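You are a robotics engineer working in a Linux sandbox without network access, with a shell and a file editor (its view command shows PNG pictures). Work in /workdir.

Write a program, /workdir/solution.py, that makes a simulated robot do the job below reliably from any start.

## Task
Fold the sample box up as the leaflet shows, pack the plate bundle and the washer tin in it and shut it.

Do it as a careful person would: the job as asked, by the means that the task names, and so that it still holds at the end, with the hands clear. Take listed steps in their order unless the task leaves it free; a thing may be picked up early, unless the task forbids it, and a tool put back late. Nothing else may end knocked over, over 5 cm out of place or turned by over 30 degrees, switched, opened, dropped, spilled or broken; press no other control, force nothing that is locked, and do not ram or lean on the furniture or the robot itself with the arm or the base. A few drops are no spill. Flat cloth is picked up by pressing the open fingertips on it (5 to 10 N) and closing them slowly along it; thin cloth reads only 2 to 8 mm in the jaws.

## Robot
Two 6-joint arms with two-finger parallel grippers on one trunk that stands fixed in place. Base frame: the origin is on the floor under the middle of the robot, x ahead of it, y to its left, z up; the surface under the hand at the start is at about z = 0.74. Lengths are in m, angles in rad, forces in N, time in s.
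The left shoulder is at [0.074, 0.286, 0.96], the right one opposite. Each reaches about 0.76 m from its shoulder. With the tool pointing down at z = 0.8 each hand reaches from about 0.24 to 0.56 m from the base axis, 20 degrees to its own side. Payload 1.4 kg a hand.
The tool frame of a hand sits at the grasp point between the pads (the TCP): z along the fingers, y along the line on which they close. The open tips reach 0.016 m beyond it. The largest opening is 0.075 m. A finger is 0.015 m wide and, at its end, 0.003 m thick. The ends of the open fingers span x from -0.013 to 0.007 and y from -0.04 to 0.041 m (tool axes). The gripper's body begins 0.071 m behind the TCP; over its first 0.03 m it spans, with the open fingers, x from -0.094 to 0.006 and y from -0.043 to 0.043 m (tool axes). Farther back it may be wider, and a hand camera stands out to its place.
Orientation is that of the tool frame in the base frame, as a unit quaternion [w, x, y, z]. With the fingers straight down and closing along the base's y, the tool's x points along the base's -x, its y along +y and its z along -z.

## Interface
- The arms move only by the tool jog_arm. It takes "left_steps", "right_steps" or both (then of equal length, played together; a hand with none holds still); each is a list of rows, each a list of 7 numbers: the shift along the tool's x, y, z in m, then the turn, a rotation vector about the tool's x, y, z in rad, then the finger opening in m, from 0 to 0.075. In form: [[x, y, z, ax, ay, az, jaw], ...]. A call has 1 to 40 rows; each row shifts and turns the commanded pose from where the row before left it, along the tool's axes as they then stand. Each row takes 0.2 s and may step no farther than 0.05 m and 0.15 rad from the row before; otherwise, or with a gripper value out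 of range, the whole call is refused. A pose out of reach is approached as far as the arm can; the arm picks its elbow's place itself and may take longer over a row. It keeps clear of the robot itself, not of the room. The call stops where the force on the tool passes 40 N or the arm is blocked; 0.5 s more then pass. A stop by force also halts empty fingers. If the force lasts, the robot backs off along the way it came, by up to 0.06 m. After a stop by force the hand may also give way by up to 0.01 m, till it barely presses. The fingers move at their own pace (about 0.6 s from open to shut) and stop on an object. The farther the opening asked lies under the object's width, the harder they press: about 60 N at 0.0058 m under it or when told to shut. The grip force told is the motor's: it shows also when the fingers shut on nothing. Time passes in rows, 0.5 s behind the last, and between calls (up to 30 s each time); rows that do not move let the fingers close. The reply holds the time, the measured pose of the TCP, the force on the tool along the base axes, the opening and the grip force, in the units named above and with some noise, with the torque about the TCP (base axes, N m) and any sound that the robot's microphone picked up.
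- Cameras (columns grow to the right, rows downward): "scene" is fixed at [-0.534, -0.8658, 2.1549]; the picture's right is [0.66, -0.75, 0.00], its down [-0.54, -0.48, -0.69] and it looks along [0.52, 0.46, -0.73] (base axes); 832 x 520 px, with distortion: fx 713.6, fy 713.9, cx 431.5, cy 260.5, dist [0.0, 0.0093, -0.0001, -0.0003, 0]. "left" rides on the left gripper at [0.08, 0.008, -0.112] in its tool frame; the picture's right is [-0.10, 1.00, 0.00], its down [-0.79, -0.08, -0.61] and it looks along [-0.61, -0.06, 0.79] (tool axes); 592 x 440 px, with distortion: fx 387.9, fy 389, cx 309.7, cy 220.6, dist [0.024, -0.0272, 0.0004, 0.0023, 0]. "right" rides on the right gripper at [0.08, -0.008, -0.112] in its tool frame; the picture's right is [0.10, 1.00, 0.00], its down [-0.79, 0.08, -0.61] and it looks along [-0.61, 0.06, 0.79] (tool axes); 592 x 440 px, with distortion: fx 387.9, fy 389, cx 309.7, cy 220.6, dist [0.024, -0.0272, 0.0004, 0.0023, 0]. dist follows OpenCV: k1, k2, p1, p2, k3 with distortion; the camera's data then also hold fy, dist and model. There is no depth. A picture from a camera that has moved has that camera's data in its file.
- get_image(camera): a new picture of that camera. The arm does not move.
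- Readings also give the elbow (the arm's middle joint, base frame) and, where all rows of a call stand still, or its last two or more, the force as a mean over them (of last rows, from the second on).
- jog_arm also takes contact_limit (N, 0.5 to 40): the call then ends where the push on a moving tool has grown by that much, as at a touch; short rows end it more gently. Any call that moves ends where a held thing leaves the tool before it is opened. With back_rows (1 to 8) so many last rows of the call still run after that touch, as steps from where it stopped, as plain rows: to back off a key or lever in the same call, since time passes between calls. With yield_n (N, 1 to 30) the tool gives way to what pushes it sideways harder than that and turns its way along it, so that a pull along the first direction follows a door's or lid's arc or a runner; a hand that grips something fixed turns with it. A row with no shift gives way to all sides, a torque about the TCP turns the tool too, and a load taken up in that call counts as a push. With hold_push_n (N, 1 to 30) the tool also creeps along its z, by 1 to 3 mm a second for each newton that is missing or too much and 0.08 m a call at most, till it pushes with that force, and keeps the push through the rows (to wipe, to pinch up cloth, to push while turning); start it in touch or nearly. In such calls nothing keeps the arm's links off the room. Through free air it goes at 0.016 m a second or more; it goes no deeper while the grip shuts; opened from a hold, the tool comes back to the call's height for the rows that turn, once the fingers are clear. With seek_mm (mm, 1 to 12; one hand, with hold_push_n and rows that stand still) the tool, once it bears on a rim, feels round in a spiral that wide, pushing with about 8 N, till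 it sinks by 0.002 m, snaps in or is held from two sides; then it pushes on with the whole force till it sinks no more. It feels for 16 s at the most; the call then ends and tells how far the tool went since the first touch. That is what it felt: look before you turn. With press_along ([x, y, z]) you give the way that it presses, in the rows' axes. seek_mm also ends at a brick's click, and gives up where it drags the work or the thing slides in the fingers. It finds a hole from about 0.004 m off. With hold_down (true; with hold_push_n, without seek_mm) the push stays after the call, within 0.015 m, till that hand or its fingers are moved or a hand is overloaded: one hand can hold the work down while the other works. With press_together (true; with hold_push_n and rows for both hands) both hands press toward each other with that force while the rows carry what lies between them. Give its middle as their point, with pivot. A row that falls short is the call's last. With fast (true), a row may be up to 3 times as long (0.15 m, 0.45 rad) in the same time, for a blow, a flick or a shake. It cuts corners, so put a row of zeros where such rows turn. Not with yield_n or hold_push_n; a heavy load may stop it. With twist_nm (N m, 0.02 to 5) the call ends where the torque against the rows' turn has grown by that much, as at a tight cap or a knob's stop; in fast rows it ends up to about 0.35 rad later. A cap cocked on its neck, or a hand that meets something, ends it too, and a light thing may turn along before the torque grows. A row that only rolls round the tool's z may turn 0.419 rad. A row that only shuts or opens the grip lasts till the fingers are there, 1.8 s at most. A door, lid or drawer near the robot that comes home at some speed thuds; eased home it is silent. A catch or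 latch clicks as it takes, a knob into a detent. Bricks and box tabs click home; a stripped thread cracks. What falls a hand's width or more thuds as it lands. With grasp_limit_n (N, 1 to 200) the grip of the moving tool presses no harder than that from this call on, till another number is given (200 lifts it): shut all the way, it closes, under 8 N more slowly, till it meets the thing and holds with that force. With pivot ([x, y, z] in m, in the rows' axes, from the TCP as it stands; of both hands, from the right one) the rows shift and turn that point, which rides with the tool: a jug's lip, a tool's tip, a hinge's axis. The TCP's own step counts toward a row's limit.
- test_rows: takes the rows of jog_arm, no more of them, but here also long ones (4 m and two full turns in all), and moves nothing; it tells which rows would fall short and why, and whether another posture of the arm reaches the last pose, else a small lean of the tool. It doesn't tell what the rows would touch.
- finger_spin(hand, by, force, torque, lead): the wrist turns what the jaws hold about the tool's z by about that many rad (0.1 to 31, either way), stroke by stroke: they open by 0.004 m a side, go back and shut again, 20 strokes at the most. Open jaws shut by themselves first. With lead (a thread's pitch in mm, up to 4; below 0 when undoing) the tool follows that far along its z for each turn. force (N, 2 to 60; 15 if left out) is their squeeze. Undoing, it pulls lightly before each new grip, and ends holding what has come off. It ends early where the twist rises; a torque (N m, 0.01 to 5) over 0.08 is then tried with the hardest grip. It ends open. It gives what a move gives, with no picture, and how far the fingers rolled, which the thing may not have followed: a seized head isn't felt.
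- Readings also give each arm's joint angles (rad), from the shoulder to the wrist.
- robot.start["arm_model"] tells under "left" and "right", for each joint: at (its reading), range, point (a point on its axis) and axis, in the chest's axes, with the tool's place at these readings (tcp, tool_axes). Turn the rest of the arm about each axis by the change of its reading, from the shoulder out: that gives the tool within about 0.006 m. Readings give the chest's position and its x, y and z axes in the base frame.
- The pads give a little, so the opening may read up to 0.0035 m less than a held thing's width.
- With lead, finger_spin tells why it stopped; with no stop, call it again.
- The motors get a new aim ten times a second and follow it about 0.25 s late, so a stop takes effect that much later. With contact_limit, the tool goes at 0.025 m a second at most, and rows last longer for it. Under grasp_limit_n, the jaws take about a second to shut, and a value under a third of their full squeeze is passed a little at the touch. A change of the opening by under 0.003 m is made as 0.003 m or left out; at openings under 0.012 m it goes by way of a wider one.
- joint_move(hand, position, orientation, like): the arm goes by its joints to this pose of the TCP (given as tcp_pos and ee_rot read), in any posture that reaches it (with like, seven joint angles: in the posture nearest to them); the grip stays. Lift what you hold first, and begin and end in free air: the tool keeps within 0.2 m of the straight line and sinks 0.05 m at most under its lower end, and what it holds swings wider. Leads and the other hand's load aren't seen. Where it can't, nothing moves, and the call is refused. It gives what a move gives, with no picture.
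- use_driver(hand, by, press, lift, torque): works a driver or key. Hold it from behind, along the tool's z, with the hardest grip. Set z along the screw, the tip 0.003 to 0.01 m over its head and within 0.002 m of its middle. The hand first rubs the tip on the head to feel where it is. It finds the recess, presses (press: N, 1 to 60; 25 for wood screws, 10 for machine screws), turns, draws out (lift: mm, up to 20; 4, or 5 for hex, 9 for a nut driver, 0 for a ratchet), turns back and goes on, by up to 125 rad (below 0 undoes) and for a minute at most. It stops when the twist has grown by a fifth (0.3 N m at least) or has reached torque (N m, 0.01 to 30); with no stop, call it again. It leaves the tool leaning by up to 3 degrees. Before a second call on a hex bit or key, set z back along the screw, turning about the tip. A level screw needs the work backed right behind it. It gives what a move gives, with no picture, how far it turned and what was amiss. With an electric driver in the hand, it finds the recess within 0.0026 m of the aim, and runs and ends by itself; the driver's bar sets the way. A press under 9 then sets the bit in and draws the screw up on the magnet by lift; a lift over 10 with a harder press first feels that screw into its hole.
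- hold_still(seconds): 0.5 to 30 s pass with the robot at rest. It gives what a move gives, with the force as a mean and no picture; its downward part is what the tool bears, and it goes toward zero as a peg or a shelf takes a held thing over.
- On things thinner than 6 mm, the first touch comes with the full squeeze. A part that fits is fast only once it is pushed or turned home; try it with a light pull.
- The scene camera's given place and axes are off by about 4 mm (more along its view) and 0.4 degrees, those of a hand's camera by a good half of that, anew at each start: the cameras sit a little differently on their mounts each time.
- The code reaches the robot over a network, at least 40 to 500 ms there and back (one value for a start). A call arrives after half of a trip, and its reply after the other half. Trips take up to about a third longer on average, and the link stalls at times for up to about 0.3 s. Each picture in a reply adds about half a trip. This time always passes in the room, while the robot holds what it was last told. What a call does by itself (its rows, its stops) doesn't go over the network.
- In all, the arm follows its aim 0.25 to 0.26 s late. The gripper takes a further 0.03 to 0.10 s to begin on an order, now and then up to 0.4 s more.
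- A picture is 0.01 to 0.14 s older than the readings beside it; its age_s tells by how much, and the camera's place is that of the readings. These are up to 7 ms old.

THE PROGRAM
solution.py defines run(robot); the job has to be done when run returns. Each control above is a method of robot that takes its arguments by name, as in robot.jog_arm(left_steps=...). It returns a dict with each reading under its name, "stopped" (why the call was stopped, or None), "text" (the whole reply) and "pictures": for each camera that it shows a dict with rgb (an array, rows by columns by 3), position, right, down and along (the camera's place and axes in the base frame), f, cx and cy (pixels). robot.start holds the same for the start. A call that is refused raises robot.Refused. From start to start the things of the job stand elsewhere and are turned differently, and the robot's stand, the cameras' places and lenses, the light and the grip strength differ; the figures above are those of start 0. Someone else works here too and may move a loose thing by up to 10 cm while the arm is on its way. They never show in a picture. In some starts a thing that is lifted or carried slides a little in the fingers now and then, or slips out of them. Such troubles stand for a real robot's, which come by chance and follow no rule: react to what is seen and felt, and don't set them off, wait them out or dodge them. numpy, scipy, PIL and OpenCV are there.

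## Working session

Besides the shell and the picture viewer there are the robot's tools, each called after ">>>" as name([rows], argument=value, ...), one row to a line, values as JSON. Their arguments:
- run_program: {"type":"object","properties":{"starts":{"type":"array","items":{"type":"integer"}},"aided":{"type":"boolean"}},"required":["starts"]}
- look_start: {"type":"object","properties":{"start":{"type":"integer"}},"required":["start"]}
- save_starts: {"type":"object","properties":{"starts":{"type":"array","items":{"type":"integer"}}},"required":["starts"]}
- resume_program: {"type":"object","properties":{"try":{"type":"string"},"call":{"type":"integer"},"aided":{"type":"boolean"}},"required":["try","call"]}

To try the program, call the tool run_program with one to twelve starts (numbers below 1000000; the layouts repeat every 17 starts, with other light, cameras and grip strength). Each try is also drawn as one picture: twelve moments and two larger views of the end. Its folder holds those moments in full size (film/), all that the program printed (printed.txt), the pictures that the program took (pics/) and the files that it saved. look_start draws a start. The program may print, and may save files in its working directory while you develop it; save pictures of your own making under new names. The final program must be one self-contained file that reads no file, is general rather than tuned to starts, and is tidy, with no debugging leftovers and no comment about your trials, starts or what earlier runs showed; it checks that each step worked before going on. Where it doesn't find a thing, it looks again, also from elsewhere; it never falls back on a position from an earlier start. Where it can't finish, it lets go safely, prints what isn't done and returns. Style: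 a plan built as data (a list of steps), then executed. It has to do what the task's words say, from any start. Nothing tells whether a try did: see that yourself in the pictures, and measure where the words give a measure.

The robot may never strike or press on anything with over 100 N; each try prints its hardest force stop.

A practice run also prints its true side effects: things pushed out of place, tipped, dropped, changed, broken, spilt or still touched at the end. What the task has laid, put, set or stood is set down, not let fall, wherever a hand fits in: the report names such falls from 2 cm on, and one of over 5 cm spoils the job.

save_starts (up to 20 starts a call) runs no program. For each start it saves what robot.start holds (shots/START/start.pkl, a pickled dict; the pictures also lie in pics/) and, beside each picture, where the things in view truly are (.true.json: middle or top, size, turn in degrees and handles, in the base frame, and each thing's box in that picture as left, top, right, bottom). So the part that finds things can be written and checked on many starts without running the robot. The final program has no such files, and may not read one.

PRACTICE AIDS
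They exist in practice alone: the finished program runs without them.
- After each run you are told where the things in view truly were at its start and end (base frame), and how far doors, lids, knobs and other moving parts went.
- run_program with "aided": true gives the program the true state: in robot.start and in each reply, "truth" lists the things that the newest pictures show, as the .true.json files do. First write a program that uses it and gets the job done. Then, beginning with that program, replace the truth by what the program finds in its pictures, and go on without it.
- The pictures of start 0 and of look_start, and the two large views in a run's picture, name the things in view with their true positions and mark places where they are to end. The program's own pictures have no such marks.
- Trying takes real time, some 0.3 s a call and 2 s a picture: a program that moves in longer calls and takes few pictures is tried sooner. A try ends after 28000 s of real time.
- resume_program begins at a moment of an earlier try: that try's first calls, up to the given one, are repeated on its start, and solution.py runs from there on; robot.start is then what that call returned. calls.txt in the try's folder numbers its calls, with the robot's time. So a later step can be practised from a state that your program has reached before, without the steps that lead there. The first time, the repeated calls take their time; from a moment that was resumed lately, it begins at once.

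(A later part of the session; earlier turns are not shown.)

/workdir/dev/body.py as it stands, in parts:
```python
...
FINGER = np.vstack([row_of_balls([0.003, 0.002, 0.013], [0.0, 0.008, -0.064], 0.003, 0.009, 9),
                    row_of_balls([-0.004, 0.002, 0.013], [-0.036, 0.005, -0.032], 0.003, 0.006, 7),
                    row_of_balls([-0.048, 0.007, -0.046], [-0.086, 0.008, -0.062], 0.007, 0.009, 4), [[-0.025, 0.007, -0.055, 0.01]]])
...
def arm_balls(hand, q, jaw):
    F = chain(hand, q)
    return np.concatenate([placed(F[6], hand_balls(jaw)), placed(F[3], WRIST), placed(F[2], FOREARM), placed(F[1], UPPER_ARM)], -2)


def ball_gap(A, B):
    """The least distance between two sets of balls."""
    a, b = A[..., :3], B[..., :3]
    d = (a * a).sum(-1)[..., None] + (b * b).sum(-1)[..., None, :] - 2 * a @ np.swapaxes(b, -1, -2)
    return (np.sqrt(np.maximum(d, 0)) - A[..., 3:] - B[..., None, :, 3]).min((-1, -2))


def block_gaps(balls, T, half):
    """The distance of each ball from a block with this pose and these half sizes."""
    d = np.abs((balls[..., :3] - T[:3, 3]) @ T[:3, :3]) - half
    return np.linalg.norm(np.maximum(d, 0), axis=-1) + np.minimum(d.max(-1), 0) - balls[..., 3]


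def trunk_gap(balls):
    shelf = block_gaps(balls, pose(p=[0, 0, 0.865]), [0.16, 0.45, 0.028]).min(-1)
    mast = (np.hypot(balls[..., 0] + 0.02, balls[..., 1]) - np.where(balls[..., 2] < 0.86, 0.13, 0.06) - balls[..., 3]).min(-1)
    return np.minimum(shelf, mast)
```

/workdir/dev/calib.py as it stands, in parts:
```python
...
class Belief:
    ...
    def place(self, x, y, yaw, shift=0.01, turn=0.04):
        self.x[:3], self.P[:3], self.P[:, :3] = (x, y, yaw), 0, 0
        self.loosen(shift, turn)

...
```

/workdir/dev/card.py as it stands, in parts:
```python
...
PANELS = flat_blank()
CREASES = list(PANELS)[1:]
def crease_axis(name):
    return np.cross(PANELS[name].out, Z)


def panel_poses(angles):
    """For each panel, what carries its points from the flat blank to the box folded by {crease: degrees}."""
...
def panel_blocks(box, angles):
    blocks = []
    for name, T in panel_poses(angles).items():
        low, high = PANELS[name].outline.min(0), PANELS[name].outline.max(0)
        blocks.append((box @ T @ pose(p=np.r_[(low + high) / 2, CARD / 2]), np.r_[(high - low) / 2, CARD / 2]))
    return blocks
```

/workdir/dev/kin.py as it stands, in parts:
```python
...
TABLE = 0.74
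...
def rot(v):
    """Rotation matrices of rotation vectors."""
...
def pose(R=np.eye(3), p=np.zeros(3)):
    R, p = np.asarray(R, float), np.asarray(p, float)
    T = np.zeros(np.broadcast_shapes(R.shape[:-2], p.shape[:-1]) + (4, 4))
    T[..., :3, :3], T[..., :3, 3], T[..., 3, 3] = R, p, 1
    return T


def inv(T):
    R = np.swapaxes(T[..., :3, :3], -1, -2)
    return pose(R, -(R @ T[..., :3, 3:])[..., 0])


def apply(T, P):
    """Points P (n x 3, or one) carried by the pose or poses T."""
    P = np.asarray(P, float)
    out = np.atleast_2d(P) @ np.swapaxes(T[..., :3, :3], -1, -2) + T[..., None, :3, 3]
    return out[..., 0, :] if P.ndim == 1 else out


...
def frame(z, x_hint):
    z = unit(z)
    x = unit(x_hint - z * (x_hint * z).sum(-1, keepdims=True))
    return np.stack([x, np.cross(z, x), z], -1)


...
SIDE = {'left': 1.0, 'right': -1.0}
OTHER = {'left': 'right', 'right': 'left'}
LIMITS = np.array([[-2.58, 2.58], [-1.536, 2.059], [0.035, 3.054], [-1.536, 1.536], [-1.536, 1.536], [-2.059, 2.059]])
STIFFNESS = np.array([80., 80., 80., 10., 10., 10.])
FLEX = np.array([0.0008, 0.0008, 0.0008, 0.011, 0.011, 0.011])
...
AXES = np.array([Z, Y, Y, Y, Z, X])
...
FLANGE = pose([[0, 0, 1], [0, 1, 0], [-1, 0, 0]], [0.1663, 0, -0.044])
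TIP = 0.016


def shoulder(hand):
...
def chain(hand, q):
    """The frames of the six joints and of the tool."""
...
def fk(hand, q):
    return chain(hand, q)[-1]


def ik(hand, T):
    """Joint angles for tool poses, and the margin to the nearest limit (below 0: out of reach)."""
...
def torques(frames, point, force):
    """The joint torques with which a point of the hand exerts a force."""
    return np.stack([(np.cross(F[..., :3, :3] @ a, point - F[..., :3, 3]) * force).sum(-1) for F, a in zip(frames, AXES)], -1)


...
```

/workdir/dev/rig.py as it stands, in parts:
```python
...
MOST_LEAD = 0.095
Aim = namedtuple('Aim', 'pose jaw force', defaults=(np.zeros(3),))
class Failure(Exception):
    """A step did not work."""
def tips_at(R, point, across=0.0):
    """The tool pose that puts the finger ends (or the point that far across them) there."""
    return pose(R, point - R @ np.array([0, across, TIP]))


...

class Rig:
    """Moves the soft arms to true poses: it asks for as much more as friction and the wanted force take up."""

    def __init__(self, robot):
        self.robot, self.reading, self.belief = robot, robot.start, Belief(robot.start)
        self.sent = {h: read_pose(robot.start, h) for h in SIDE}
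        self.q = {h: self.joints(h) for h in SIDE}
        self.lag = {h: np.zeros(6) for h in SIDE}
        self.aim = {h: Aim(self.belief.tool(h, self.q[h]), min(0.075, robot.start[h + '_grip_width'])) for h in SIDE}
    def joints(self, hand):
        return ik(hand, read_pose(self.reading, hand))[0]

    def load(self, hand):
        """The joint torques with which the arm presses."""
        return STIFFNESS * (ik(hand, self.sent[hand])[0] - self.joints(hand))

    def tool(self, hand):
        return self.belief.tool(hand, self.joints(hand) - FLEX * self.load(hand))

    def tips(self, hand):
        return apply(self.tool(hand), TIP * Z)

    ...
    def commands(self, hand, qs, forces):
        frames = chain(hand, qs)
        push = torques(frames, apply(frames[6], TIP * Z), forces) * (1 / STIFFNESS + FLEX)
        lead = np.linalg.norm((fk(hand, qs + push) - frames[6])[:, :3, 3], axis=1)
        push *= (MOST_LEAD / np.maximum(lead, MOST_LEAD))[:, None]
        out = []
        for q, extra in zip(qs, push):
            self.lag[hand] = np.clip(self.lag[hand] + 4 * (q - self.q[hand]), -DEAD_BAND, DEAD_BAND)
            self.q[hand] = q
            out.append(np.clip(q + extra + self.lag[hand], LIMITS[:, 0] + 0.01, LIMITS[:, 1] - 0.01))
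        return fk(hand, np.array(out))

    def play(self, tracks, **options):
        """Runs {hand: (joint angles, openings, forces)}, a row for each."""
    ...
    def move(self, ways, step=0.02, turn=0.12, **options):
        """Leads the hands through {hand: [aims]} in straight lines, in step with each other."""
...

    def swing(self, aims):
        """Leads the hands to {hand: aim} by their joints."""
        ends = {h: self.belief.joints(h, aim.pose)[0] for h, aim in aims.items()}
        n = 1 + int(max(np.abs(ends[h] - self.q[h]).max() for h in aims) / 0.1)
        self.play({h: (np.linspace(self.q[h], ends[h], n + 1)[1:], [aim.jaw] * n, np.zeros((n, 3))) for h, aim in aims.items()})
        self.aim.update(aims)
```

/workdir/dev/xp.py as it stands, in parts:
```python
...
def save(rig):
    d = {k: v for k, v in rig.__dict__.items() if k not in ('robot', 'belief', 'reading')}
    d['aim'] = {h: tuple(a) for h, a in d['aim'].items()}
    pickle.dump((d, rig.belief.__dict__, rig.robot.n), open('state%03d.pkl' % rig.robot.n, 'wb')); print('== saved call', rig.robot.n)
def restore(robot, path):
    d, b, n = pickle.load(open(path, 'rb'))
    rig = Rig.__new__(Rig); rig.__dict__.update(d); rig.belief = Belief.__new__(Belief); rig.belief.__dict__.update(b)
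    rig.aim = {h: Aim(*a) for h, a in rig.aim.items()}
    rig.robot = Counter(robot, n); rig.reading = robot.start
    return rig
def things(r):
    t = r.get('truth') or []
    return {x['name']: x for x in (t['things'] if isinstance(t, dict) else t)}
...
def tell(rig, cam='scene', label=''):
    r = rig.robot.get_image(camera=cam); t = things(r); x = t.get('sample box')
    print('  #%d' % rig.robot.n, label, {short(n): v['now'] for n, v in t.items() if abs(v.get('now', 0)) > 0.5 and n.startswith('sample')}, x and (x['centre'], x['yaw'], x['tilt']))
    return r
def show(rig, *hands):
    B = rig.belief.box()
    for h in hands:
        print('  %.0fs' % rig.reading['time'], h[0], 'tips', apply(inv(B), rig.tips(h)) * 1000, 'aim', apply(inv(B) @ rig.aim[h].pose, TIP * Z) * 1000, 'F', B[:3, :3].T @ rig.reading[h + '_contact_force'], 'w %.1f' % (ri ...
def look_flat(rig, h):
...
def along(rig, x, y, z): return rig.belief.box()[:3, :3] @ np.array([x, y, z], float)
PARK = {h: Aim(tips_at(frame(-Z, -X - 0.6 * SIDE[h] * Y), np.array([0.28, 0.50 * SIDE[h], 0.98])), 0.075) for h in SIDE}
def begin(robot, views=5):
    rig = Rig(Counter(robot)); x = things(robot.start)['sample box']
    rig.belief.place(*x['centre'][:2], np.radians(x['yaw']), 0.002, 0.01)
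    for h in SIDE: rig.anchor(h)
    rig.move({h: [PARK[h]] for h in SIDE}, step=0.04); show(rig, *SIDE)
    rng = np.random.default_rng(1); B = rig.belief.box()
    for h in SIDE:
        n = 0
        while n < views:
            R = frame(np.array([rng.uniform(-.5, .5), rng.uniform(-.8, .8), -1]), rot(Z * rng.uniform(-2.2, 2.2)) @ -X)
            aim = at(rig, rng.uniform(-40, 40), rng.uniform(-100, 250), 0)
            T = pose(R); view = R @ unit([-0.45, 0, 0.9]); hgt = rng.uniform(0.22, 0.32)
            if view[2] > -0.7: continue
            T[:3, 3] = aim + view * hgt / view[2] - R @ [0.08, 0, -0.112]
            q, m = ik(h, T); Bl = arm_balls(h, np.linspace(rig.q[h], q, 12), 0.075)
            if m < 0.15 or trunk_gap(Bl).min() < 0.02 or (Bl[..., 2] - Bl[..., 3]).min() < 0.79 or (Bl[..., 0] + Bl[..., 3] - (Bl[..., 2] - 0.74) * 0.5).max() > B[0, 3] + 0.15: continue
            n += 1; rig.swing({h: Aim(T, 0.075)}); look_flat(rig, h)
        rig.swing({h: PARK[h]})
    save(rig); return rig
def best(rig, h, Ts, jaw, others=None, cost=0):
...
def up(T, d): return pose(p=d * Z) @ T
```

```bash
cd /workdir/dev; python3 - <<'E'
s=open('rig.py').read()
s=s.replace('''    return pose(R, point - R @ np.array([0, across, TIP]))''','''    return pose(R, point - R @ END - R[..., 1] * np.asarray(across)[..., None])''')
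s=s.replace("TIP * Z","END")
s=s.replace('''        frames = chain(hand, qs)
        push = torques(frames, apply(frames[6], END), forces) * (1 / STIFFNESS + FLEX)
        lead = np.linalg.norm((fk(hand, qs + push) - frames[6])[:, :3, 3], axis=1)
        push *= (MOST_LEAD / np.maximum(lead, MOST_LEAD))[:, None]
        out = []
        for q, extra in zip(qs, push):''','''        out = []
        for q, extra in zip(qs, lead(hand, qs, forces)):''')
s=s.replace('''class Rig:''','''def lead(hand, q, force):
    """How far the joints must be asked beyond their places for the finger ends to exert a force."""
    frames = chain(hand, q)
    extra = torques(frames, apply(frames[6], END), force) * (1 / STIFFNESS + FLEX)
    far = np.linalg.norm((fk(hand, q + extra) - frames[6])[..., :3, 3], axis=-1, keepdims=True)
    return extra * MOST_LEAD / np.maximum(far, MOST_LEAD)


class Rig:''')
open('rig.py','w').write(s)
s=open('kin.py').read()
s=s.replace("TIP = 0.016\n","TIP = 0.016\nEND = np.array([0.0025, 0, TIP])\n")
open('kin.py','w').write(s)
s=open('xp.py').read()
s=s.replace("aim[h].pose, TIP * Z)","aim[h].pose, END)")
open('xp.py','w').write(s)
E
cat > plan.py <<'E'


# ---------------------------------------------------------------- choosing how to hold the hands, and how to get there

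Key = namedtuple('Key', 'point jaw force finger tilt angles', defaults=(np.zeros(3), np.zeros(3), np.zeros(3), {}))
Key.__doc__ = """A moment of a stroke, in the box's frame: where the finger on the side `finger` ends (or the middle between
both), the force exerted, a turn added to the hand's stance, and the creases that differ from now."""
Stroke = namedtuple('Stroke', 'keys stances costs touches', defaults=((),))


def stances(closing, leans, swivels=(0,), cants=(0,)):
    """Tool orientations that close along a level way: leaning in the fingers' plane, swivelled about the
    upright and canted sideways, each either way round, with how far they are from upright."""
    found, costs = [], []
    for way in (1, -1):
        for lean in leans:
            for swivel in swivels:
                for cant in cants:
                    found.append(rot(swivel * Z) @ frame(-Z, np.cross(Z, closing) * way) @ rot(lean * Y) @ rot(cant * X))
                    costs.append(0.5 * lean ** 2 + 2 * cant ** 2 + (8 * swivel ** 2 if len(swivels) < 8 else 0))
    return np.array(found), np.array(costs)


def key_pose(box, stance, key):
    R = rot(key.tilt) @ stance
    across = key.jaw / 2 * np.sign(stance[..., 1] @ key.finger)
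    return box @ tips_at(R, key.point + 0.003 * np.abs(R[..., 2:, 0]) * Z, across)


def strain(gap, wanted):
    return 3 * np.maximum(0, 1 - gap / wanted) ** 2 + 100 * (gap < 0)


class Planner:
    """Knows what stands in the arms' way."""

    def __init__(self, rig):
        self.rig, self.belief = rig, rig.belief
        self.angles = dict.fromkeys(CREASES, 0.0)
        self.obstacles = {}

    def room_gap(self, balls):
        gaps = [block_gaps(balls, T, half).min(-1) for T, half in self.obstacles.values()]
        return np.min(gaps + [trunk_gap(balls) - 0.008], 0)

    def box_gap(self, balls, angles, touches=()):
        """The gap to table and box; the finger ends may touch, and whole fingers the panels named."""
        n = len(FINGER)
        index = np.arange(balls.shape[-2])
        ends = (index < 2 * n) & (FINGER[index % n, 2] > -0.004) & bool(touches)
        gap = (balls[..., ~ends, 2] - balls[..., ~ends, 3] - TABLE).min(-1)
        low = (balls[..., 2] - balls[..., 3]).reshape(-1, len(index)).min(0)
        for name, (T, half) in zip(PANELS, panel_blocks(self.belief.box(), {**self.angles, **angles})):
            used = ~(index < 2 * n if name in touches else ends) & (low < T[2, 3] + np.abs(T[2, :3]) @ half + 0.03)
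            if used.any():
                gap = np.minimum(gap, block_gaps(balls[..., used, :], T, half).min(-1))
        return gap

    def resting(self, hand):
        return arm_balls(hand, self.rig.q[hand], self.rig.aim[hand].jaw)

    def rate(self, hand, stroke, box, keep=40):
        """The best stances for a stroke, with their costs and the arm's shape at each key."""
        q, margin = self.belief.joints(hand, np.stack([key_pose(box, stroke.stances, k) for k in stroke.keys], 1))
        asked = q + lead(hand, q, np.array([box[:3, :3] @ k.force for k in stroke.keys]))
        spare = np.minimum(asked - LIMITS[:, 0], LIMITS[:, 1] - asked).min(-1)
        cost = stroke.costs + strain(np.minimum(margin, spare + 0.1).min(1) - 0.04, 0.2)
        fit = np.argsort(cost)[:6 * keep]
        q, asked, cost, shapes = q[fit], asked[fit], cost[fit], []
        room = box_room = 1.0
        for i, key in enumerate(stroke.keys):
            balls, ahead = arm_balls(hand, q[:, i], key.jaw), arm_balls(hand, asked[:, i], key.jaw)
            room = np.minimum(room, np.minimum(self.room_gap(balls), trunk_gap(ahead) - 0.006))
            box_room = np.minimum(box_room, self.box_gap(balls, key.angles, stroke.touches))
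            shapes.append(np.stack([balls, ahead], 1))
        cost = cost + strain(room, 0.025) + strain(box_room, 0.008)
        best = np.argsort(cost)[:keep]
        return stroke.stances[fit[best]], cost[best], np.concatenate(shapes, 1)[best]

    def choose(self, strokes, box=None):
        """The cost and the stances of {hand: stroke}; the second hand, if any, stays at its last key."""
        box = self.belief.box() if box is None else box
        (hand, stroke), *rest = strokes.items()
        found, costs, shapes = self.rate(hand, stroke, box)
        if not rest:
            costs = costs + strain(ball_gap(shapes, self.resting(OTHER[hand])).min(-1), 0.03)
            return costs.min(), {hand: found[costs.argmin()]}
        others, other_costs, other_shapes = self.rate(*rest[0], box, 80)
        sums = costs[:, None] + other_costs
        best = np.inf, None
        for i, j in zip(*np.unravel_index(np.argsort(sums, None), sums.shape)):
            if sums[i, j] >= min(best[0], 100) and best[1]:
                break
            gap = min(ball_gap(shapes[i], other_shapes[j, k]).min() for k in (-2, -1))
            if sums[i, j] + strain(gap, 0.03) < best[0]:
                best = sums[i, j] + strain(gap, 0.03), {hand: found[i], OTHER[hand]: others[j]}
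        return best

    def path_gap(self, hand, qs, jaw):
        balls = arm_balls(hand, qs, jaw)
        return np.minimum(np.minimum(self.room_gap(balls), self.box_gap(balls, {})), ball_gap(balls, self.resting(OTHER[hand])))

    def route(self, hand, goal, jaw):
        """Joint angles that lead clear of everything to the goal: straight, or by way of a posture between."""
        start, jaw = self.rig.q[hand], max(jaw, self.rig.aim[hand].jaw)
        wanted = np.minimum(0.025, 0.8 * self.path_gap(hand, np.array([start, goal]), jaw))
        share = np.linspace(0, 1, 15)
        needed = np.interp(share, [0, 0.25, 0.75, 1], [wanted[0], 0.025, 0.025, wanted[1]]) - 0.002
        if (self.path_gap(hand, start + share[:, None] * (goal - start), jaw) > needed).all():
            return [goal]
        rng, best = np.random.default_rng(0), (-np.inf, None)
        for spread in (0.15, 0.25, 0.35, 0.5, 0.7):
            vias = (start + goal) / 2 + spread * (rng.normal(size=(40, 6)) * [0.7, 0.7, 0.7, 1, 0.7, 0.7] + [0, -1, 0, 0, 0, 0])
            vias = np.clip(vias, LIMITS[:, 0] + 0.15, LIMITS[:, 1] - 0.15)
            vias = vias[ik(hand, fk(hand, vias))[1] > 0.1]
            fine = np.linspace(0, 1, 25)[:, None]
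            paths = start + np.minimum(2 * fine, 1) * (vias[:, None] - start) + np.maximum(2 * fine - 1, 0) * (goal - vias[:, None])
            slack = (self.path_gap(hand, paths, jaw) - np.interp(fine[:, 0], share, needed)).min(1)
            best = max(best, (slack.max(), vias[slack.argmax()]), key=lambda b: b[0])
            if best[0] > 0:
                break
        if best[0] < -0.012:
            raise Failure('the %s hand finds no free way' % hand)
        return [best[1], goal]

    def travel(self, hand, aim):
        self.rig.swing(hand, self.route(hand, self.belief.joints(hand, aim.pose)[0], aim.jaw), aim)

    def aims(self, stance, keys):
        box = self.belief.box()
        return [Aim(key_pose(box, stance, k), k.jaw, box[:3, :3] @ k.force) for k in keys]
E
python3 - <<'E'
s=open('rig.py').read()
i=s.index("    def swing(")
s=s[:i]+'''    def swing(self, hand, postures, aim):
        """Leads a hand by its joints through these postures, the last of which is the aim's."""
        qs = [self.q[hand]]
        for q in postures:
            qs += list(np.linspace(qs[-1], q, 2 + int(np.abs((q - qs[-1]) * [1.4, 1.4, 1.4, 1, 1, 1]).max() / 0.12))[1:])
        self.play({hand: (np.array(qs[1:]), [aim.jaw] * len(qs), np.zeros((len(qs) - 1, 3)))})
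        self.aim[hand] = aim
'''
open('rig.py','w').write(s)
s=open('xp.py').read()
s=s.replace("rig.swing({h: Aim(T, 0.075)})","rig.swing(h, [rig.belief.joints(h, T)[0]], Aim(T, 0.075))").replace("rig.swing({h: PARK[h]})","rig.swing(h, [rig.belief.joints(h, PARK[h].pose)[0]], PARK[h])")
s=s.replace("    save(rig); return rig","    rig.offset = rig.belief.x[:3] - truth_pose(rig, things(tell(rig))); rig.angles = {}; save(rig); return rig")
s+='''
def tname(n): return 'sample box' if n == 'base' else 'sample box ' + n.replace('wing', 'lid wing').replace('flap', 'lid flap')
def truth_angles(t): return {n: t[tname(n)]['now'] for n in CREASES if tname(n) in t}
def truth_pose(rig, t, angles={}):
    P = panel_poses({**angles, **truth_angles(t)}); A = []; W = []
    for n, p in PANELS.items():
        if tname(n) in t:
            A.append(apply(P[p.parent], p.hinge)[:2] if p.parent else [0, 0]); W.append(t[tname(n)].get('pivot', t[tname(n)]['centre'])[:2])
    A = np.array(A) @ [1, 1j]; W = np.array(W) @ [1, 1j]
    r = ((W - W.mean()) * (A - A.mean()).conj()).sum(); r /= abs(r); c = W.mean() - r * A.mean()
    return np.array([c.real, c.imag, rig.belief.x[2] + (np.angle(r) - rig.belief.x[2] + np.pi) % (2 * np.pi) - np.pi])
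def sync(pl, cams=('scene',), label=''):
    rig = pl.rig; t = {}
    for c in cams: t.update(things(rig.robot.get_image(camera=c)))
    pl.angles.update(truth_angles(t)); x = truth_pose(rig, t, pl.angles) + rig.offset; d = x - rig.belief.x[:3]; rig.belief.x[:3] = x
    rig.angles = pl.angles
    print('  #%d' % rig.robot.n, label, {''.join(w[0] for w in n.split()) if ' ' in n else n: v for n, v in truth_angles(t).items() if abs(v) > 1.5}, 'moved', d * [1000, 1000, 57.3], 'tilt', t.get('sample box', {}).get('tilt'))
def planner(rig, wall=0.64):
    pl = Planner(rig); pl.angles.update(rig.angles)
    R = rot(0.44 * Y); pl.obstacles['leaflet'] = pose(R, np.array([wall, 0, TABLE]) + R @ [0.05, 0, 0.15]), np.array([0.05, 0.4, 0.15])
    return pl
'''
open('xp.py','w').write(s)
E
cat > mk.sh <<'E'
#!/bin/bash
cd /workdir/dev; cat kin.py body.py calib.py flat.py tips.py rig.py card.py plan.py xp.py "$@" > ../solution.py
E
cat > fold.py <<'E'


def on_panel(pl, name, along, out, depth=0.0, angle=None):
    """A point given from a crease's middle (mm; depth toward the inner face), with the panel at an angle."""
    p = PANELS[name]; angles = pl.angles if angle is None else {**pl.angles, name: angle}
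    return apply(panel_poses(angles)[name], p.hinge + (along * crease_axis(name) + out * p.out + depth * Z) / 1000)

def width(name):
    p = PANELS[name]
    return ((p.outline - p.hinge[:2]) @ p.out[:2]).max() * 1000

LEANS = np.arange(-0.7, 0.45, 0.1)

def pinch_stroke(pl, name, along, start, end):
    p = PANELS[name]; L = width(name); inner = min(70 - L, 20); axis = crease_axis(name)
    foot = on_panel(pl, name, along, -inner, 1.5, 0)
    def key(angle, force, lift=0.0):
        a = np.radians(angle); d = np.array([inner + L * np.cos(a), L * np.sin(a)]); a0 = np.radians(start)
        phi = np.arctan2(d[1], d[0]) - np.arctan2(L * np.sin(a0), inner + L * np.cos(a0)) - 0.04
        return Key(foot + lift * Z, 0.075, -force * Z, -p.out, phi * axis, {name: angle})
    return Stroke([key(start, 0, 0.04), key(start, 0, 0.004), key(start, 16), key((start + end) / 2, 16), key(end, 16)], *stances(p.out, LEANS), (name, 'base'))

def pinch(pl, h, name, along, end):
    rig = pl.rig; st = pinch_stroke(pl, name, along, pl.angles[name], end)
    cost, R = pl.choose({h: st}); R = R[h]; print('pinch', name, h, 'cost %.2f' % cost, R[:, 2], R[:, 0])
    pl.travel(h, pl.aims(R, st.keys[:1])[0]); A = pl.aims(R, st.keys)
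    rig.move({h: A[1:3]}, step=0.012)
    rig.move({h: [a._replace(jaw=0.0) for a in [A[2]] * 4 + A[3:] + A[-1:] * 3]}, grasp_limit_n=12, turn=0.06); show(rig, h)
    sync(pl, (h,), 'held')
    rig.move({h: [A[-1]] * 2 + [A[2], A[0]]}, grasp_limit_n=200)
    sync(pl, (h, 'scene'), 'free')

def hold_stroke(pl, point, force=12):
    keys = [Key(point + 0.075 * Z, 0.06), Key(point + 0.004 * Z, 0.06), Key(point, 0.06, -force * Z)]
    return Stroke(keys, *stances(X, LEANS, np.arange(0, 3.1, 0.2)), ('base',))

def bend_stroke(pl, name, along, start, end, k=0.3, jaw=0.045):
    p = PANELS[name]; L = width(name); axis = crease_axis(name); out = p.out
    keys = []
    def key(a, lean, r, F, dz=0):
        n = rot(np.radians(a) * axis) @ Z
        return Key(on_panel(pl, name, along, r, -1.5, a) + dz * Z, jaw, F * n, out, -lean * axis, {name: a})
    low = on_panel(pl, name, along, L * np.cos(np.radians(start)) + 6, 0, 0)
    keys += [Key(low + 0.07 * Z, jaw, finger=out, tilt=-0.35 * axis), Key(low, jaw, finger=out, tilt=-0.35 * axis)]
    for a in np.linspace(start + 10, end, 9):
        keys.append(key(a, np.interp(a, [50, 110], [0.35, 0]), L - 10, k * np.radians(8 + 0.45 * a) / (L - 10) * 1000))
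    return Stroke(keys, *stances(out, LEANS, (-0.15, 0, 0.15)), (name, 'base'))

def bend(pl, h, name, along, end, spots, hold=0):
    rig = pl.rig; o = OTHER[h]; st = bend_stroke(pl, name, along, pl.angles[name], end); t = time.time()
    (cost, R), hs = min(((pl.choose({h: st, o: hs}), hs) for hs in (hold_stroke(pl, np.array([x, y, 3]) / 1000) for x, y in spots)), key=lambda c: c[0][0])
    print('bend', name, h, 'cost %.2f' % cost, R[h][:, 2], R[h][:, 0], 'hold', hs.keys[-1].point * 1000, R[o][:, 2], R[o][:, 0], 'time %.1f' % (time.time() - t))
    A, H = pl.aims(R[h], st.keys), pl.aims(R[o], hs.keys)
    pl.travel(h, A[0]); pl.travel(o, H[0]); rig.move({o: H[1:]}); rig.move({h: A[1:2]})
    for i in (2, 4, 6, 8, 10):
        rig.move({h: A[max(2, i - 1):i + 1]}, step=0.008); show(rig, h); sync(pl, (h,), 'want %.0f' % st.keys[i].angles[name])
    if hold: rig.robot.hold_still(seconds=hold); sync(pl, (h,), 'held')
    rig.move({h: [a._replace(force=np.zeros(3)) for a in A[-2:4:-1]]}); sync(pl, (h,), 'free')
    rig.move({h: [Aim(up(rig.aim[h].pose, 0.04), rig.aim[h].jaw)]}); rig.move({o: H[1::-1]}); sync(pl, (h, o, 'scene'), 'clear')
E
cat > e14.py <<'E'
def run(robot):
    rig = begin(robot); pl = planner(rig)
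    pinch(pl, 'left', 'right side', 0, 22); pinch(pl, 'left', 'right side', 0, 42); save(rig)
    bend(pl, 'left', 'right side', 30, 178, [(-30, 50), (-50, 50), (0, 60)]); save(rig)
E
./mk.sh fold.py e14.py; cd ..; python3 - <<'E'
exec(open('solution.py').read())
st=pickle.load(open('shots/11/start.pkl','rb'))
class R: start=st; Refused=Exception
rig=Rig(R); rig.angles={}; rig.belief.place(.434,.087,np.pi); pl=planner(rig)
for h in SIDE: rig.q[h]=ik(h,PARK[h].pose)[0]
for name in ('right side','left side'):
  print(crease_axis(name))
  for h in SIDE:
    print(name,h,pl.choose({h:pinch_stroke(pl,name,0,6,42)})[0])
    for al in (-40,0,40):
      t=time.time();s=bend_stroke(pl,name,al,15,178)
      print('  ',al,[round(pl.choose({h:s,OTHER[h]:hold_stroke(pl,np.array([x,y*SIDE[h],3])/1000)})[0],1) for x,y in ((-40,50),(0,50),(40,50),(-40,20),(40,20))],time.time()-t)
E
```

```text
[ 0. -1.  0.]
right side left 6.162975822039155e-33
   -40 [np.float64(5.8), np.float64(109.6), np.float64(109.2), np.float64(108.5), np.float64(109.9)] 17.972721815109253
   0 [np.float64(1.3), np.float64(105.1), np.float64(2.7), np.float64(4.1), np.float64(106.6)] 19.608612060546875
   40 [np.float64(0.3), np.float64(0.4), np.float64(0.3), np.float64(1.0), np.float64(1.3)] 16.070045709609985
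right side right 0.08000000000000002
   -40 [np.float64(0.2), np.float64(0.3), np.float64(0.3), np.float64(1.4), np.float64(2.3)] 10.524906635284424
   0 [np.float64(1.7), np.float64(104.4), np.float64(103.8), np.float64(105.7), np.float64(108.1)] 11.499193906784058
   40 [np.float64(106.1), np.float64(108.4), np.float64(108.5), np.float64(107.3), np.float64(108.6)] 8.814534902572632
[ 0.  1. -0.]
left side left 0.04602479233873728
   -40 [np.float64(325.7), np.float64(334.4), np.float64(325.1), np.float64(332.6), np.float64(324.1)] 0.9747798442840576
   0 [np.float64(363.7), np.float64(361.6), np.float64(359.5), np.float64(367.2), np.float64(356.4)] 0.9415667057037354
   40 [np.float64(424.3), np.float64(424.3), np.float64(424.6), np.float64(427.6), np.float64(429.6)] 1.0220794677734375
left side right 146.6303731012031
   -40 [np.float64(1410.4), np.float64(1404.6), np.float64(1399.2), np.float64(1412.3), np.float64(1408.4)] 0.9994111061096191
   0 [np.float64(1026.7), np.float64(1026.8), np.float64(1026.3), np.float64(1038.5), np.float64(1027.2)] 1.0124073028564453
   40 [np.float64(757.5), np.float64(759.2), np.float64(750.6), np.float64(759.4), np.float64(756.8)] 1.0214502811431885
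```

```bash
cd /workdir/dev; cat > e14.py <<'E'
def run(robot):
    rig = begin(robot); pl = planner(rig)
    pinch(pl, 'left', 'right side', 0, 22); pinch(pl, 'left', 'right side', 0, 42); save(rig)
    bend(pl, 'left', 'right side', 30, 178, [(-30, 50)]); save(rig)
E
./mk.sh fold.py e14.py
```

```text
(no output)
```

>>> run_program(starts=[11], aided=true)

```text
start 11: the program ran to its end; ended at 143 s after 61 calls; force stops 0; side effects: none; picture: runs/021_start11/film.png
truly, at the start (base frame, m): sample box middle [0.434, 0.087, 0.741], turned -180.0 degrees; plate bundle middle [0.375, -0.301, 0.748], turned -54.0 degrees; sample box inside top [0.434, 0.085, 0.743], turned -180.0 degrees; washer tin middle [0.567, -0.323, 0.748], turned -119.0 degrees; folded work shirt middle [0.49, 0.546, 0.769], turned -89.0 degrees; sample box inner wall middle [0.434, 0.257, 0.741], turned to -0.0 degrees (shut 90.0, open 0.0); sample box right front ear middle [0.32, 0.194, 0.741], turned to -0.0 degrees (shut 90.0, open 0.0); folded work shirt middle [0.507, 0.551, 0.749], turned -91.0 degrees; sample box wall top middle [0.434, 0.227, 0.741], turned to -0.0 degrees (shut 90.0, open 0.0); sample box front wall middle [0.434, 0.196, 0.741], turned to -0.0 degrees (shut 90.0, open 0.0); top tool cabinet drawer middle [-0.1, -0.717, 0.872], slid to 0.0 (shut 0.0, open 0.375); sample box lid flap middle [0.435, -0.226, 0.741], turned to 0.0 degrees (shut 90.0, open 0.0); sample box right side middle [0.32, 0.087, 0.741], turned to -0.0 degrees (shut 90.0, open 0.0); sample box left front ear middle [0.548, 0.195, 0.741], turned to -0.0 degrees (shut 90.0, open 0.0); second tool cabinet drawer middle [-0.1, -0.717, 0.779], slid to 0.0 (shut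 0.0, open 0.375); sample box right lid wing middle [0.331, -0.13, 0.741], turned to 0.0 degrees (shut 90.0, open 0.0)
truly, at the end (base frame, m): sample box middle [0.435, 0.087, 0.741], turned 177.0 degrees; plate bundle middle [0.375, -0.301, 0.748], turned -54.0 degrees; sample box inside top [0.435, 0.086, 0.743], turned 177.0 degrees; washer tin middle [0.567, -0.323, 0.748], turned -119.0 degrees; sample box right side middle [0.344, 0.092, 0.769], turned to 81.1 degrees (shut 90.0, open 0.0); sample box back wall middle [0.429, -0.022, 0.741], turned to 0.0 degrees (shut 90.0, open 0.0); sample box right front ear middle [0.345, 0.199, 0.768], turned to -10.2 degrees (shut 90.0, open 0.0); sample box left back ear middle [0.543, -0.026, 0.742], turned to 0.1 degrees (shut 90.0, open 0.0); sample box left side middle [0.549, 0.081, 0.742], turned to 0.1 degrees (shut 90.0, open 0.0); sample box right back ear middle [0.334, -0.015, 0.768], turned to -10.1 degrees (shut 90.0, open 0.0); sample box front wall middle [0.44, 0.196, 0.742], turned to 0.0 degrees (shut 90.0, open 0.0); sample box wall top middle [0.442, 0.227, 0.742], turned to -0.0 degrees (shut 90.0, open 0.0); sample box lid middle [0.424, -0.126, 0.741], turned to -0.0 degrees (shut 90.0, open 0.0); sample box inner wall middle [0.443, 0.258, 0.742], turned to -0.0 degrees (shut 90.0, open 0.0); sample box left lid wing middle [0.527, -0.134, 0.742], turned to 0.0 degrees (shut 90.0, open 0.0); sample box left front ear middle [0.554, 0.189, 0.742], turned to 0.0 degrees (shut 90.0, open 0.0)
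truly, parts that move: sample box inner wall turns from 90 (shut) to 0 (open) degrees: -0 at the start, -0 to -0 on the way, -0 at the end; sample box right front ear turns from 90 (shut) to 0 (open) degrees: -0 at the start, -26.8 to -0 on the way, -10.2 at the end; sample box wall top turns from 90 (shut) to 0 (open) degrees: -0 at the start, -0 to -0 on the way, -0 at the end; sample box front wall turns from 90 (shut) to 0 (open) degrees: -0 at the start, -0 to -0 on the way, 0 at the end; top tool cabinet drawer slides from 0 (shut) to 375 (open) mm: 0 at the start, 0 to 0 on the way, 0 at the end; sample box lid flap turns from 90 (shut) to 0 (open) degrees: 0 at the start, 0 to 0 on the way, 0 at the end; sample box right side turns from 90 (shut) to 0 (open) degrees: -0 at the start, -0 to 146.2 on the way, 81.1 at the end; sample box left front ear turns from 90 (shut) to 0 (open) degrees: -0 at the start, -0 to -0 on the way, 0 at the end
  4s l tips [ 153.9 -413.6  239.9] aim [ 154. -413.  240.] F [ 1.6  1.4 -1.5] w 75.0 lag 1mm 0deg
  4s r tips [153.8 587.8 240.1] aim [154. 587. 240.] F [ 2.4 -1.8 -0.5] w 75.0 lag 2mm 1deg
  look l 134 134 0.13 [-6.8 -6.1 -0.5]
  look l 178 183 0.13 [-0.4  2.5  0.3]
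  look l 104 106 0.20 [-1.  -0.1  3.1]
  look l 45 46 0.26 [1.1 2.2 2.3]
  look l 113 113 0.21 [-1.4  0.7  0.2]
  look r 84 89 0.16 [-0.8 -3.   4.1]
  look r 157 157 0.12 [-1.1 -0.3 -5.3]
  look r 78 78 0.22 [ 2.3 -1.8 -1.3]
  look r 94 94 0.09 [-0.6 -0.5 -1. ]
  look r 149 151 0.29 [-0.8 -0.3  0.4]
  #26  {} ([0.434, 0.087, 0.741], -180.0, 0)
== saved call 26
pinch right side left cost 0.00 [ 0.  0. -1.] [ 0. -1. -0.]
  80s l tips [100.2  -3.    7.1] aim [108.    0.   12.8] F [-1.1  0.4 14.2] w 37.7 lag 30mm 2deg
  #30 held {} moved [-5.4 -1.1  0.4] tilt 0
  #33 free {} moved [-1.5 -0.2  0.1] tilt 0
pinch right side left cost 0.00 [ 0.  0. -1.] [ 0. -1. -0.]
  98s l tips [101.1  -2.4  10.4] aim [103.9   0.   22.4] F [-0.2 -0.4 11.4] w 28.1 lag 45mm 7deg
  #37 held {'rs': 5.4} moved [-3.9 -0.5  0.4] tilt 0
  #40 free {'rs': 5.4} moved [-0.6  0.2  0.1] tilt 0
== saved call 40
bend right side left cost 0.31 [ 0.   0.3 -1. ] [0.1 0.9 0.3] hold [-30.  50.   3.] [ 0.2 -0.4 -0.9] [ 0.4 -0.8  0.4] time 2.2
  124s l tips [124.3 -27.3  15.3] aim [109.7 -26.6  20.4] F [ 4.3 -0.4  0.6] w 45.2 lag 28mm 5deg
  #46 want 15 {'rs': 8.1} moved [ 0.2  0.1 -0.1] tilt 0
  126s l tips [108.8 -36.7  36.4] aim [ 92.1 -26.4  45.8] F [ 4.2 -1.2 -2.7] w 45.6 lag 58mm 11deg
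  #48 want 56 {'rs': 33.9} moved [ 6.5  2.9 -2.5] tilt 0
  128s l tips [ 91.  -30.5  48. ] aim [ 68.3 -20.7  49.2] F [ 9.5 -4.6  7.9] w 45.7 lag 65mm 14deg
  #50 want 97 {'rs': 62.4} moved [ 5.9 -1.2 -1.2] tilt 0
  131s l tips [ 35.2 -28.1  36.1] aim [ 46.1 -22.   34.2] F [ 3.4 -0.9  7.2] w 45.2 lag 27mm 5deg
  #52 want 137 {'rs': 139.2, 'rfe': -7.9, 'rbe': -7.9} moved [-0.1 -0.  -0. ] tilt 0
  133s l tips [ 43.  -21.4  21.7] aim [ 33.2 -22.9   5.5] F [ 2.6 -1.7 18.4] w 45.2 lag 50mm 8deg
  #54 want 178 {'rs': 146.2, 'rfe': -26.8, 'rbe': -26.8} moved [ 0.1 -0.1  0. ] tilt 0
  #56 free {'rs': 81.2, 'rfe': -10.2, 'rbe': -10.2} moved [ 0.2  0.2 -0.1] tilt 0
  #61 clear {'rs': 81.1, 'rfe': -10.2, 'rbe': -10.1} moved [-0.8 -0.1 -0. ] tilt 0
== saved call 61
```

```bash
cd /workdir/dev; cat >> xp.py <<'E'
def wrench(rig, h, point):
    q = rig.joints(h); F = chain(h, q); tau = rig.load(h) - STIFFNESS * rig.lag[h]
    J = np.array([np.r_[np.cross(f[:3, :3] @ a, point - f[:3, 3]), f[:3, :3] @ a] for f, a in zip(F, AXES)])
    w = np.linalg.solve(J, tau); R = rig.belief.box()[:3, :3]
    return R.T @ w[:3], R.T @ w[3:]
E
cat > e15.py <<'E'
def run(robot):
    rig = restore(robot, '/workdir/runs/021_start11/state026.pkl'); pl = planner(rig)
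    for h, name, G, N in (('left', 'right side', 8, 16), ('right', 'right wing', 14, 20), ('left', 'left side', 20, 24)):
        st = pinch_stroke(pl, name, 0, 0, 42); p = PANELS[name]
        cost, R = pl.choose({h: st}); R = R[h]; print('pinch', name, h, G, 'cost %.2f' % cost, R[:, 2], R[:, 0])
        if cost > 50: continue
        pl.travel(h, pl.aims(R, st.keys[:1])[0]); look_flat(rig, h); A = pl.aims(R, st.keys)
        rig.move({h: [A[1], A[2]._replace(force=-N * Z)]}, step=0.012)
        def report(l):
            T = inv(rig.belief.box()) @ rig.tool(h); w = rig.reading[h + '_grip_width']; s = np.sign(R[:, 1] @ p.out)
            o, i = (apply(T, END + k * s * w / 2 * Y) for k in (1, -1)); F, M = wrench(rig, h, apply(rig.belief.box(), i))
            a = truth_angles(things(rig.robot.get_image(camera=h))).get(name, -1)
            print(l, 'ang %.1f edge z %.1f' % (a, width(name) * np.sin(np.radians(a))), 'outer', np.array([o @ p.out, o[2]]) * 1000, 'inner', np.array([i @ p.out, i[2]]) * 1000, 'w %.1f G %.1f' % (w * 1000, rig.reading[h + '_finger_force']), 'F', np.array([F @ p.out, F[2]]), 'M %.2f' % (M @ crease_axis(name)))
            return w
        report('open')
        rig.move({h: [rig.aim[h]._replace(jaw=0.0)] * 6}, grasp_limit_n=G); report('shut')
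        for a in (4, 8, 12, 16, 20, 24, 28, 33, 38):
            k = pinch_stroke(pl, name, 0, 0, a).keys[-1]
            rig.move({h: [pl.aims(R, [k])[0]._replace(jaw=0.0, force=-N * Z)]}, turn=0.06)
            if report(a) < 0.058: break
        rig.move({h: [rig.aim[h]._replace(jaw=0.075)] * 2 + [A[2], A[0]]}, grasp_limit_n=200)
        sync(pl, (h, 'scene'), 'free'); pl.travel(h, PARK[h])
E
./mk.sh fold.py e15.py
```

```text
(no output)
```

>>> resume_program(try="021_start11", call=26, aided=true)

```text
start 11: the program ran to its end; ended at 166 s after 58 calls; force stops 0; side effects: none; picture: runs/022_start11/film.png
truly, at the start (base frame, m): sample box middle [0.434, 0.087, 0.741], turned -180.0 degrees; plate bundle middle [0.375, -0.301, 0.748], turned -54.0 degrees; sample box inside top [0.434, 0.085, 0.743], turned -180.0 degrees; washer tin middle [0.567, -0.323, 0.748], turned -119.0 degrees; folded work shirt middle [0.49, 0.546, 0.769], turned -89.0 degrees; sample box inner wall middle [0.434, 0.257, 0.741], turned to -0.0 degrees (shut 90.0, open 0.0); sample box right front ear middle [0.32, 0.194, 0.741], turned to -0.0 degrees (shut 90.0, open 0.0); folded work shirt middle [0.507, 0.551, 0.749], turned -91.0 degrees; sample box wall top middle [0.434, 0.227, 0.741], turned to -0.0 degrees (shut 90.0, open 0.0); sample box front wall middle [0.434, 0.196, 0.741], turned to -0.0 degrees (shut 90.0, open 0.0); top tool cabinet drawer middle [-0.1, -0.717, 0.872], slid to 0.0 (shut 0.0, open 0.375); sample box lid flap middle [0.435, -0.226, 0.741], turned to 0.0 degrees (shut 90.0, open 0.0); sample box right side middle [0.32, 0.087, 0.741], turned to -0.0 degrees (shut 90.0, open 0.0); sample box left front ear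 middle [0.548, 0.195, 0.741], turned to -0.0 degrees (shut 90.0, open 0.0); second tool cabinet drawer middle [-0.1, -0.717, 0.779], slid to 0.0 (shut 0.0, open 0.375); sample box right lid wing middle [0.331, -0.13, 0.741], turned to 0.0 degrees (shut 90.0, open 0.0)
truly, at the end (base frame, m): sample box middle [0.42, 0.088, 0.741], turned -179.0 degrees; plate bundle middle [0.375, -0.301, 0.748], turned -54.0 degrees; sample box inside top [0.42, 0.086, 0.743], turned -179.0 degrees; washer tin middle [0.567, -0.323, 0.748], turned -119.0 degrees; folded work shirt middle [0.49, 0.546, 0.769], turned -89.0 degrees; folded work shirt middle [0.507, 0.551, 0.749], turned -91.0 degrees; sample box inner wall middle [0.416, 0.258, 0.742], turned to 0.0 degrees (shut 90.0, open 0.0); sample box wall top middle [0.417, 0.228, 0.742], turned to 0.0 degrees (shut 90.0, open 0.0); sample box right front ear middle [0.304, 0.193, 0.743], turned to 0.0 degrees (shut 90.0, open 0.0); sample box lid flap middle [0.426, -0.225, 0.742], turned to 0.2 degrees (shut 90.0, open 0.0); sample box front wall middle [0.418, 0.197, 0.742], turned to 0.0 degrees (shut 90.0, open 0.0)
truly, parts that move: sample box inner wall turns from 90 (shut) to 0 (open) degrees: -0 at the start, -0 to -0 on the way, 0 at the end; sample box right front ear turns from 90 (shut) to 0 (open) degrees: -0 at the start, -0 to -0 on the way, 0 at the end; sample box wall top turns from 90 (shut) to 0 (open) degrees: -0 at the start, -0 to -0 on the way, 0 at the end; sample box front wall turns from 90 (shut) to 0 (open) degrees: -0 at the start, -0 to 0.1 on the way, 0 at the end; top tool cabinet drawer slides from 0 (shut) to 375 (open) mm: 0 at the start, 0 to 0 on the way, 0 at the end; sample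 box lid flap turns from 90 (shut) to 0 (open) degrees: 0 at the start, 0 to 0.2 on the way, 0.2 at the end; sample box right side turns from 90 (shut) to 0 (open) degrees: -0 at the start, -0 to 17.6 on the way, 3.8 at the end; sample box left front ear turns from 90 (shut) to 0 (open) degrees: -0 at the start, -0 to 0.5 on the way, 0.5 at the end
pinch right side left 8 cost 0.01 [ 0.   0.1 -1. ] [ 0.  -1.  -0.1]
  look l 81 82 0.27 [-1.4 -0.9 -1. ]
open ang 0.0 edge z 0.0 outer [148.8   0.2] inner [73.8  3. ] w 75.0 G 0.2 F [ -2.1 -16.3] M -0.04
shut ang -0.0 edge z -0.0 outer [144.   -0.1] inner [76.3  2.7] w 67.8 G 8.1 F [ -1.4 -16. ] M -0.08
4 ang 2.7 edge z 2.6 outer [143.9   2.1] inner [76.2  2.3] w 67.7 G 8.2 F [ -4.3 -15.1] M 0.74
8 ang 7.1 edge z 6.8 outer [143.4   5.9] inner [75.8  2.1] w 67.7 G 6.2 F [ -1.4 -14.7] M -0.03
12 ang 10.6 edge z 10.2 outer [142.9   9.1] inner [76.  2.] w 67.3 G 5.7 F [ -3.6 -14.7] M 0.56
16 ang 14.2 edge z 13.6 outer [142.4  13.3] inner [78.8  2.3] w 64.6 G 8.0 F [ -2.2 -14.8] M 0.17
20 ang 17.6 edge z 16.7 outer [141.8  16.2] inner [79.1  2. ] w 64.3 G 6.3 F [ -8.1 -15.1] M 1.78
24 ang 3.6 edge z 3.5 outer [130.1  16.6] inner [80.9  2.4] w 51.2 G 0.1 F [  2.3 -13.8] M -0.86
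  #47 free {'rs': 3.6} moved [-5.2  0.1  0.4] tilt 0
pinch right wing right 14 cost 0.00 [ 0. -0. -1.] [ 0.  1. -0.]
  look r 62 68 0.30 [ 0.5 -1.  -1. ]
open ang 0.1 edge z 0.1 outer [139.1  -0.1] inner [64.3  2.6] w 74.8 G 0.2 F [ -0.9 -20. ] M -0.61
shut ang 0.1 edge z 0.1 outer [131.6  -0.4] inner [68.3  2.4] w 63.4 G 14.5 F [ -0.8 -19.6] M -0.46
4 ang 2.9 edge z 2.4 outer [131.7   1.6] inner [68.5  2.1] w 63.2 G 13.6 F [ -3.7 -18.8] M 0.30
8 ang 6.7 edge z 5.5 outer [131.9   4.9] inner [68.8  2.4] w 63.1 G 13.0 F [ -5. -19.] M 0.64
12 ang 10.5 edge z 8.6 outer [131.8   7.9] inner [69.4  2.2] w 62.7 G 10.8 F [ -6.4 -19.2] M 1.03
16 ang 14.9 edge z 12.2 outer [131.3  11.7] inner [69.4  2.4] w 62.6 G 9.0 F [ -2.9 -19.1] M 0.10
20 ang 18.8 edge z 15.2 outer [130.8  15.5] inner [71.   3.2] w 61.0 G 9.4 F [  2.3 -18.5] M -1.32
24 ang 22.4 edge z 18.0 outer [130.   18.5] inner [72.7  3.4] w 59.2 G 8.9 F [ -0.6 -19. ] M -0.53
28 ang 25.8 edge z 20.6 outer [129.   21.1] inner [76.1  3.4] w 55.8 G 8.2 F [  5.9 -18. ] M -2.23
  #71 free {'rs': 3.7, 'rw': 8.0} moved [-2.  -0.6 -0.3] tilt 0
pinch left side left 20 cost 0.01 [ 0.   0.1 -1. ] [0.  1.  0.1]
  look l 61 61 0.18 [-1.3 -0.1  0.5]
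open ang -0.0 edge z -0.0 outer [145.3  -0.2] inner [70.8  2.5] w 74.6 G 0.0 F [  3.6 -17.7] M -1.56
shut ang 2.0 edge z 1.9 outer [142.8   1.9] inner [94.3  2.3] w 48.5 G 16.5 F [ -4.7 -17.1] M 0.67
4 ang 6.0 edge z 5.8 outer [142.2   6.2] inner [98.3  3.9] w 44.0 G 13.6 F [ -3.  -16.1] M 0.25
  #83 free {'rs': 3.8} moved [-6.6  0.9  0.8] tilt 0
```

```bash
cd /workdir/dev; cat > e16.py <<'E'
def trial(pl, h, name, G, N, Fl, angles, dphi=0):
    rig = pl.rig; a0 = pl.angles[name]
    st = pinch_stroke(pl, name, 0, a0, angles[-1]); p = PANELS[name]
    cost, R = pl.choose({h: st}); R = R[h]; print('pinch', name, h, G, N, Fl, 'cost %.2f' % cost, R[:, 2], R[:, 0])
    if cost > 50: return
    pl.travel(h, pl.aims(R, st.keys[:1])[0]); A = pl.aims(R, st.keys); out = along(rig, *p.out)
    rig.move({h: [A[1], A[2]._replace(force=-N * Z)]}, step=0.012)
    def report(l):
        T = inv(rig.belief.box()) @ rig.tool(h); w = rig.reading[h + '_grip_width']; s = np.sign(R[:, 1] @ p.out)
        o, i = (apply(T, END + k * s * w / 2 * Y) for k in (1, -1))
        a = truth_angles(things(rig.robot.get_image(camera=h))).get(name, -1)
        print(l, 'ang %.1f edge z %.1f' % (a, width(name) * np.sin(np.radians(a))), 'out', np.array([o @ p.out, o[2]]) * 1000, 'in', np.array([i @ p.out, i[2]]) * 1000, 'w %.1f G %.1f' % (w * 1000, rig.reading[h + '_finger_force']))
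        return rig.reading[h + '_finger_force']
    rig.move({h: [rig.aim[h]._replace(jaw=0.0)] * 5}, grasp_limit_n=6)
    rig.move({h: [rig.aim[h]._replace(force=-N * Z - Fl * out)] * 3}, grasp_limit_n=G); report('shut')
    for a in angles:
        k = pinch_stroke(pl, name, 0, a0, a).keys[-1]
        rig.move({h: [pl.aims(R, [k])[0]._replace(jaw=0.0, force=-N * Z - Fl * out)]}, turn=0.05)
        if report(a) < 2: break
    rig.move({h: [rig.aim[h]._replace(force=-N * Z), rig.aim[h]._replace(jaw=0.075, force=-N * Z), A[2], A[0]]}, grasp_limit_n=200)
    sync(pl, (h, 'scene'), 'free')
def run(robot):
    rig = restore(robot, '/workdir/runs/021_start11/state026.pkl'); pl = planner(rig)
    trial(pl, 'left', 'right side', 14, 20, 5, (15, 25, 35, 45))
    trial(pl, 'left', 'right side', 14, 20, 5, (25, 35, 45))
    trial(pl, 'left', 'left side', 11, 20, 4, (15, 25, 35, 45, 60))
    trial(pl, 'left', 'left side', 11, 20, 4, (35, 45, 60, 70)); save(rig)
E
./mk.sh fold.py e16.py
```

```text
(no output)
```

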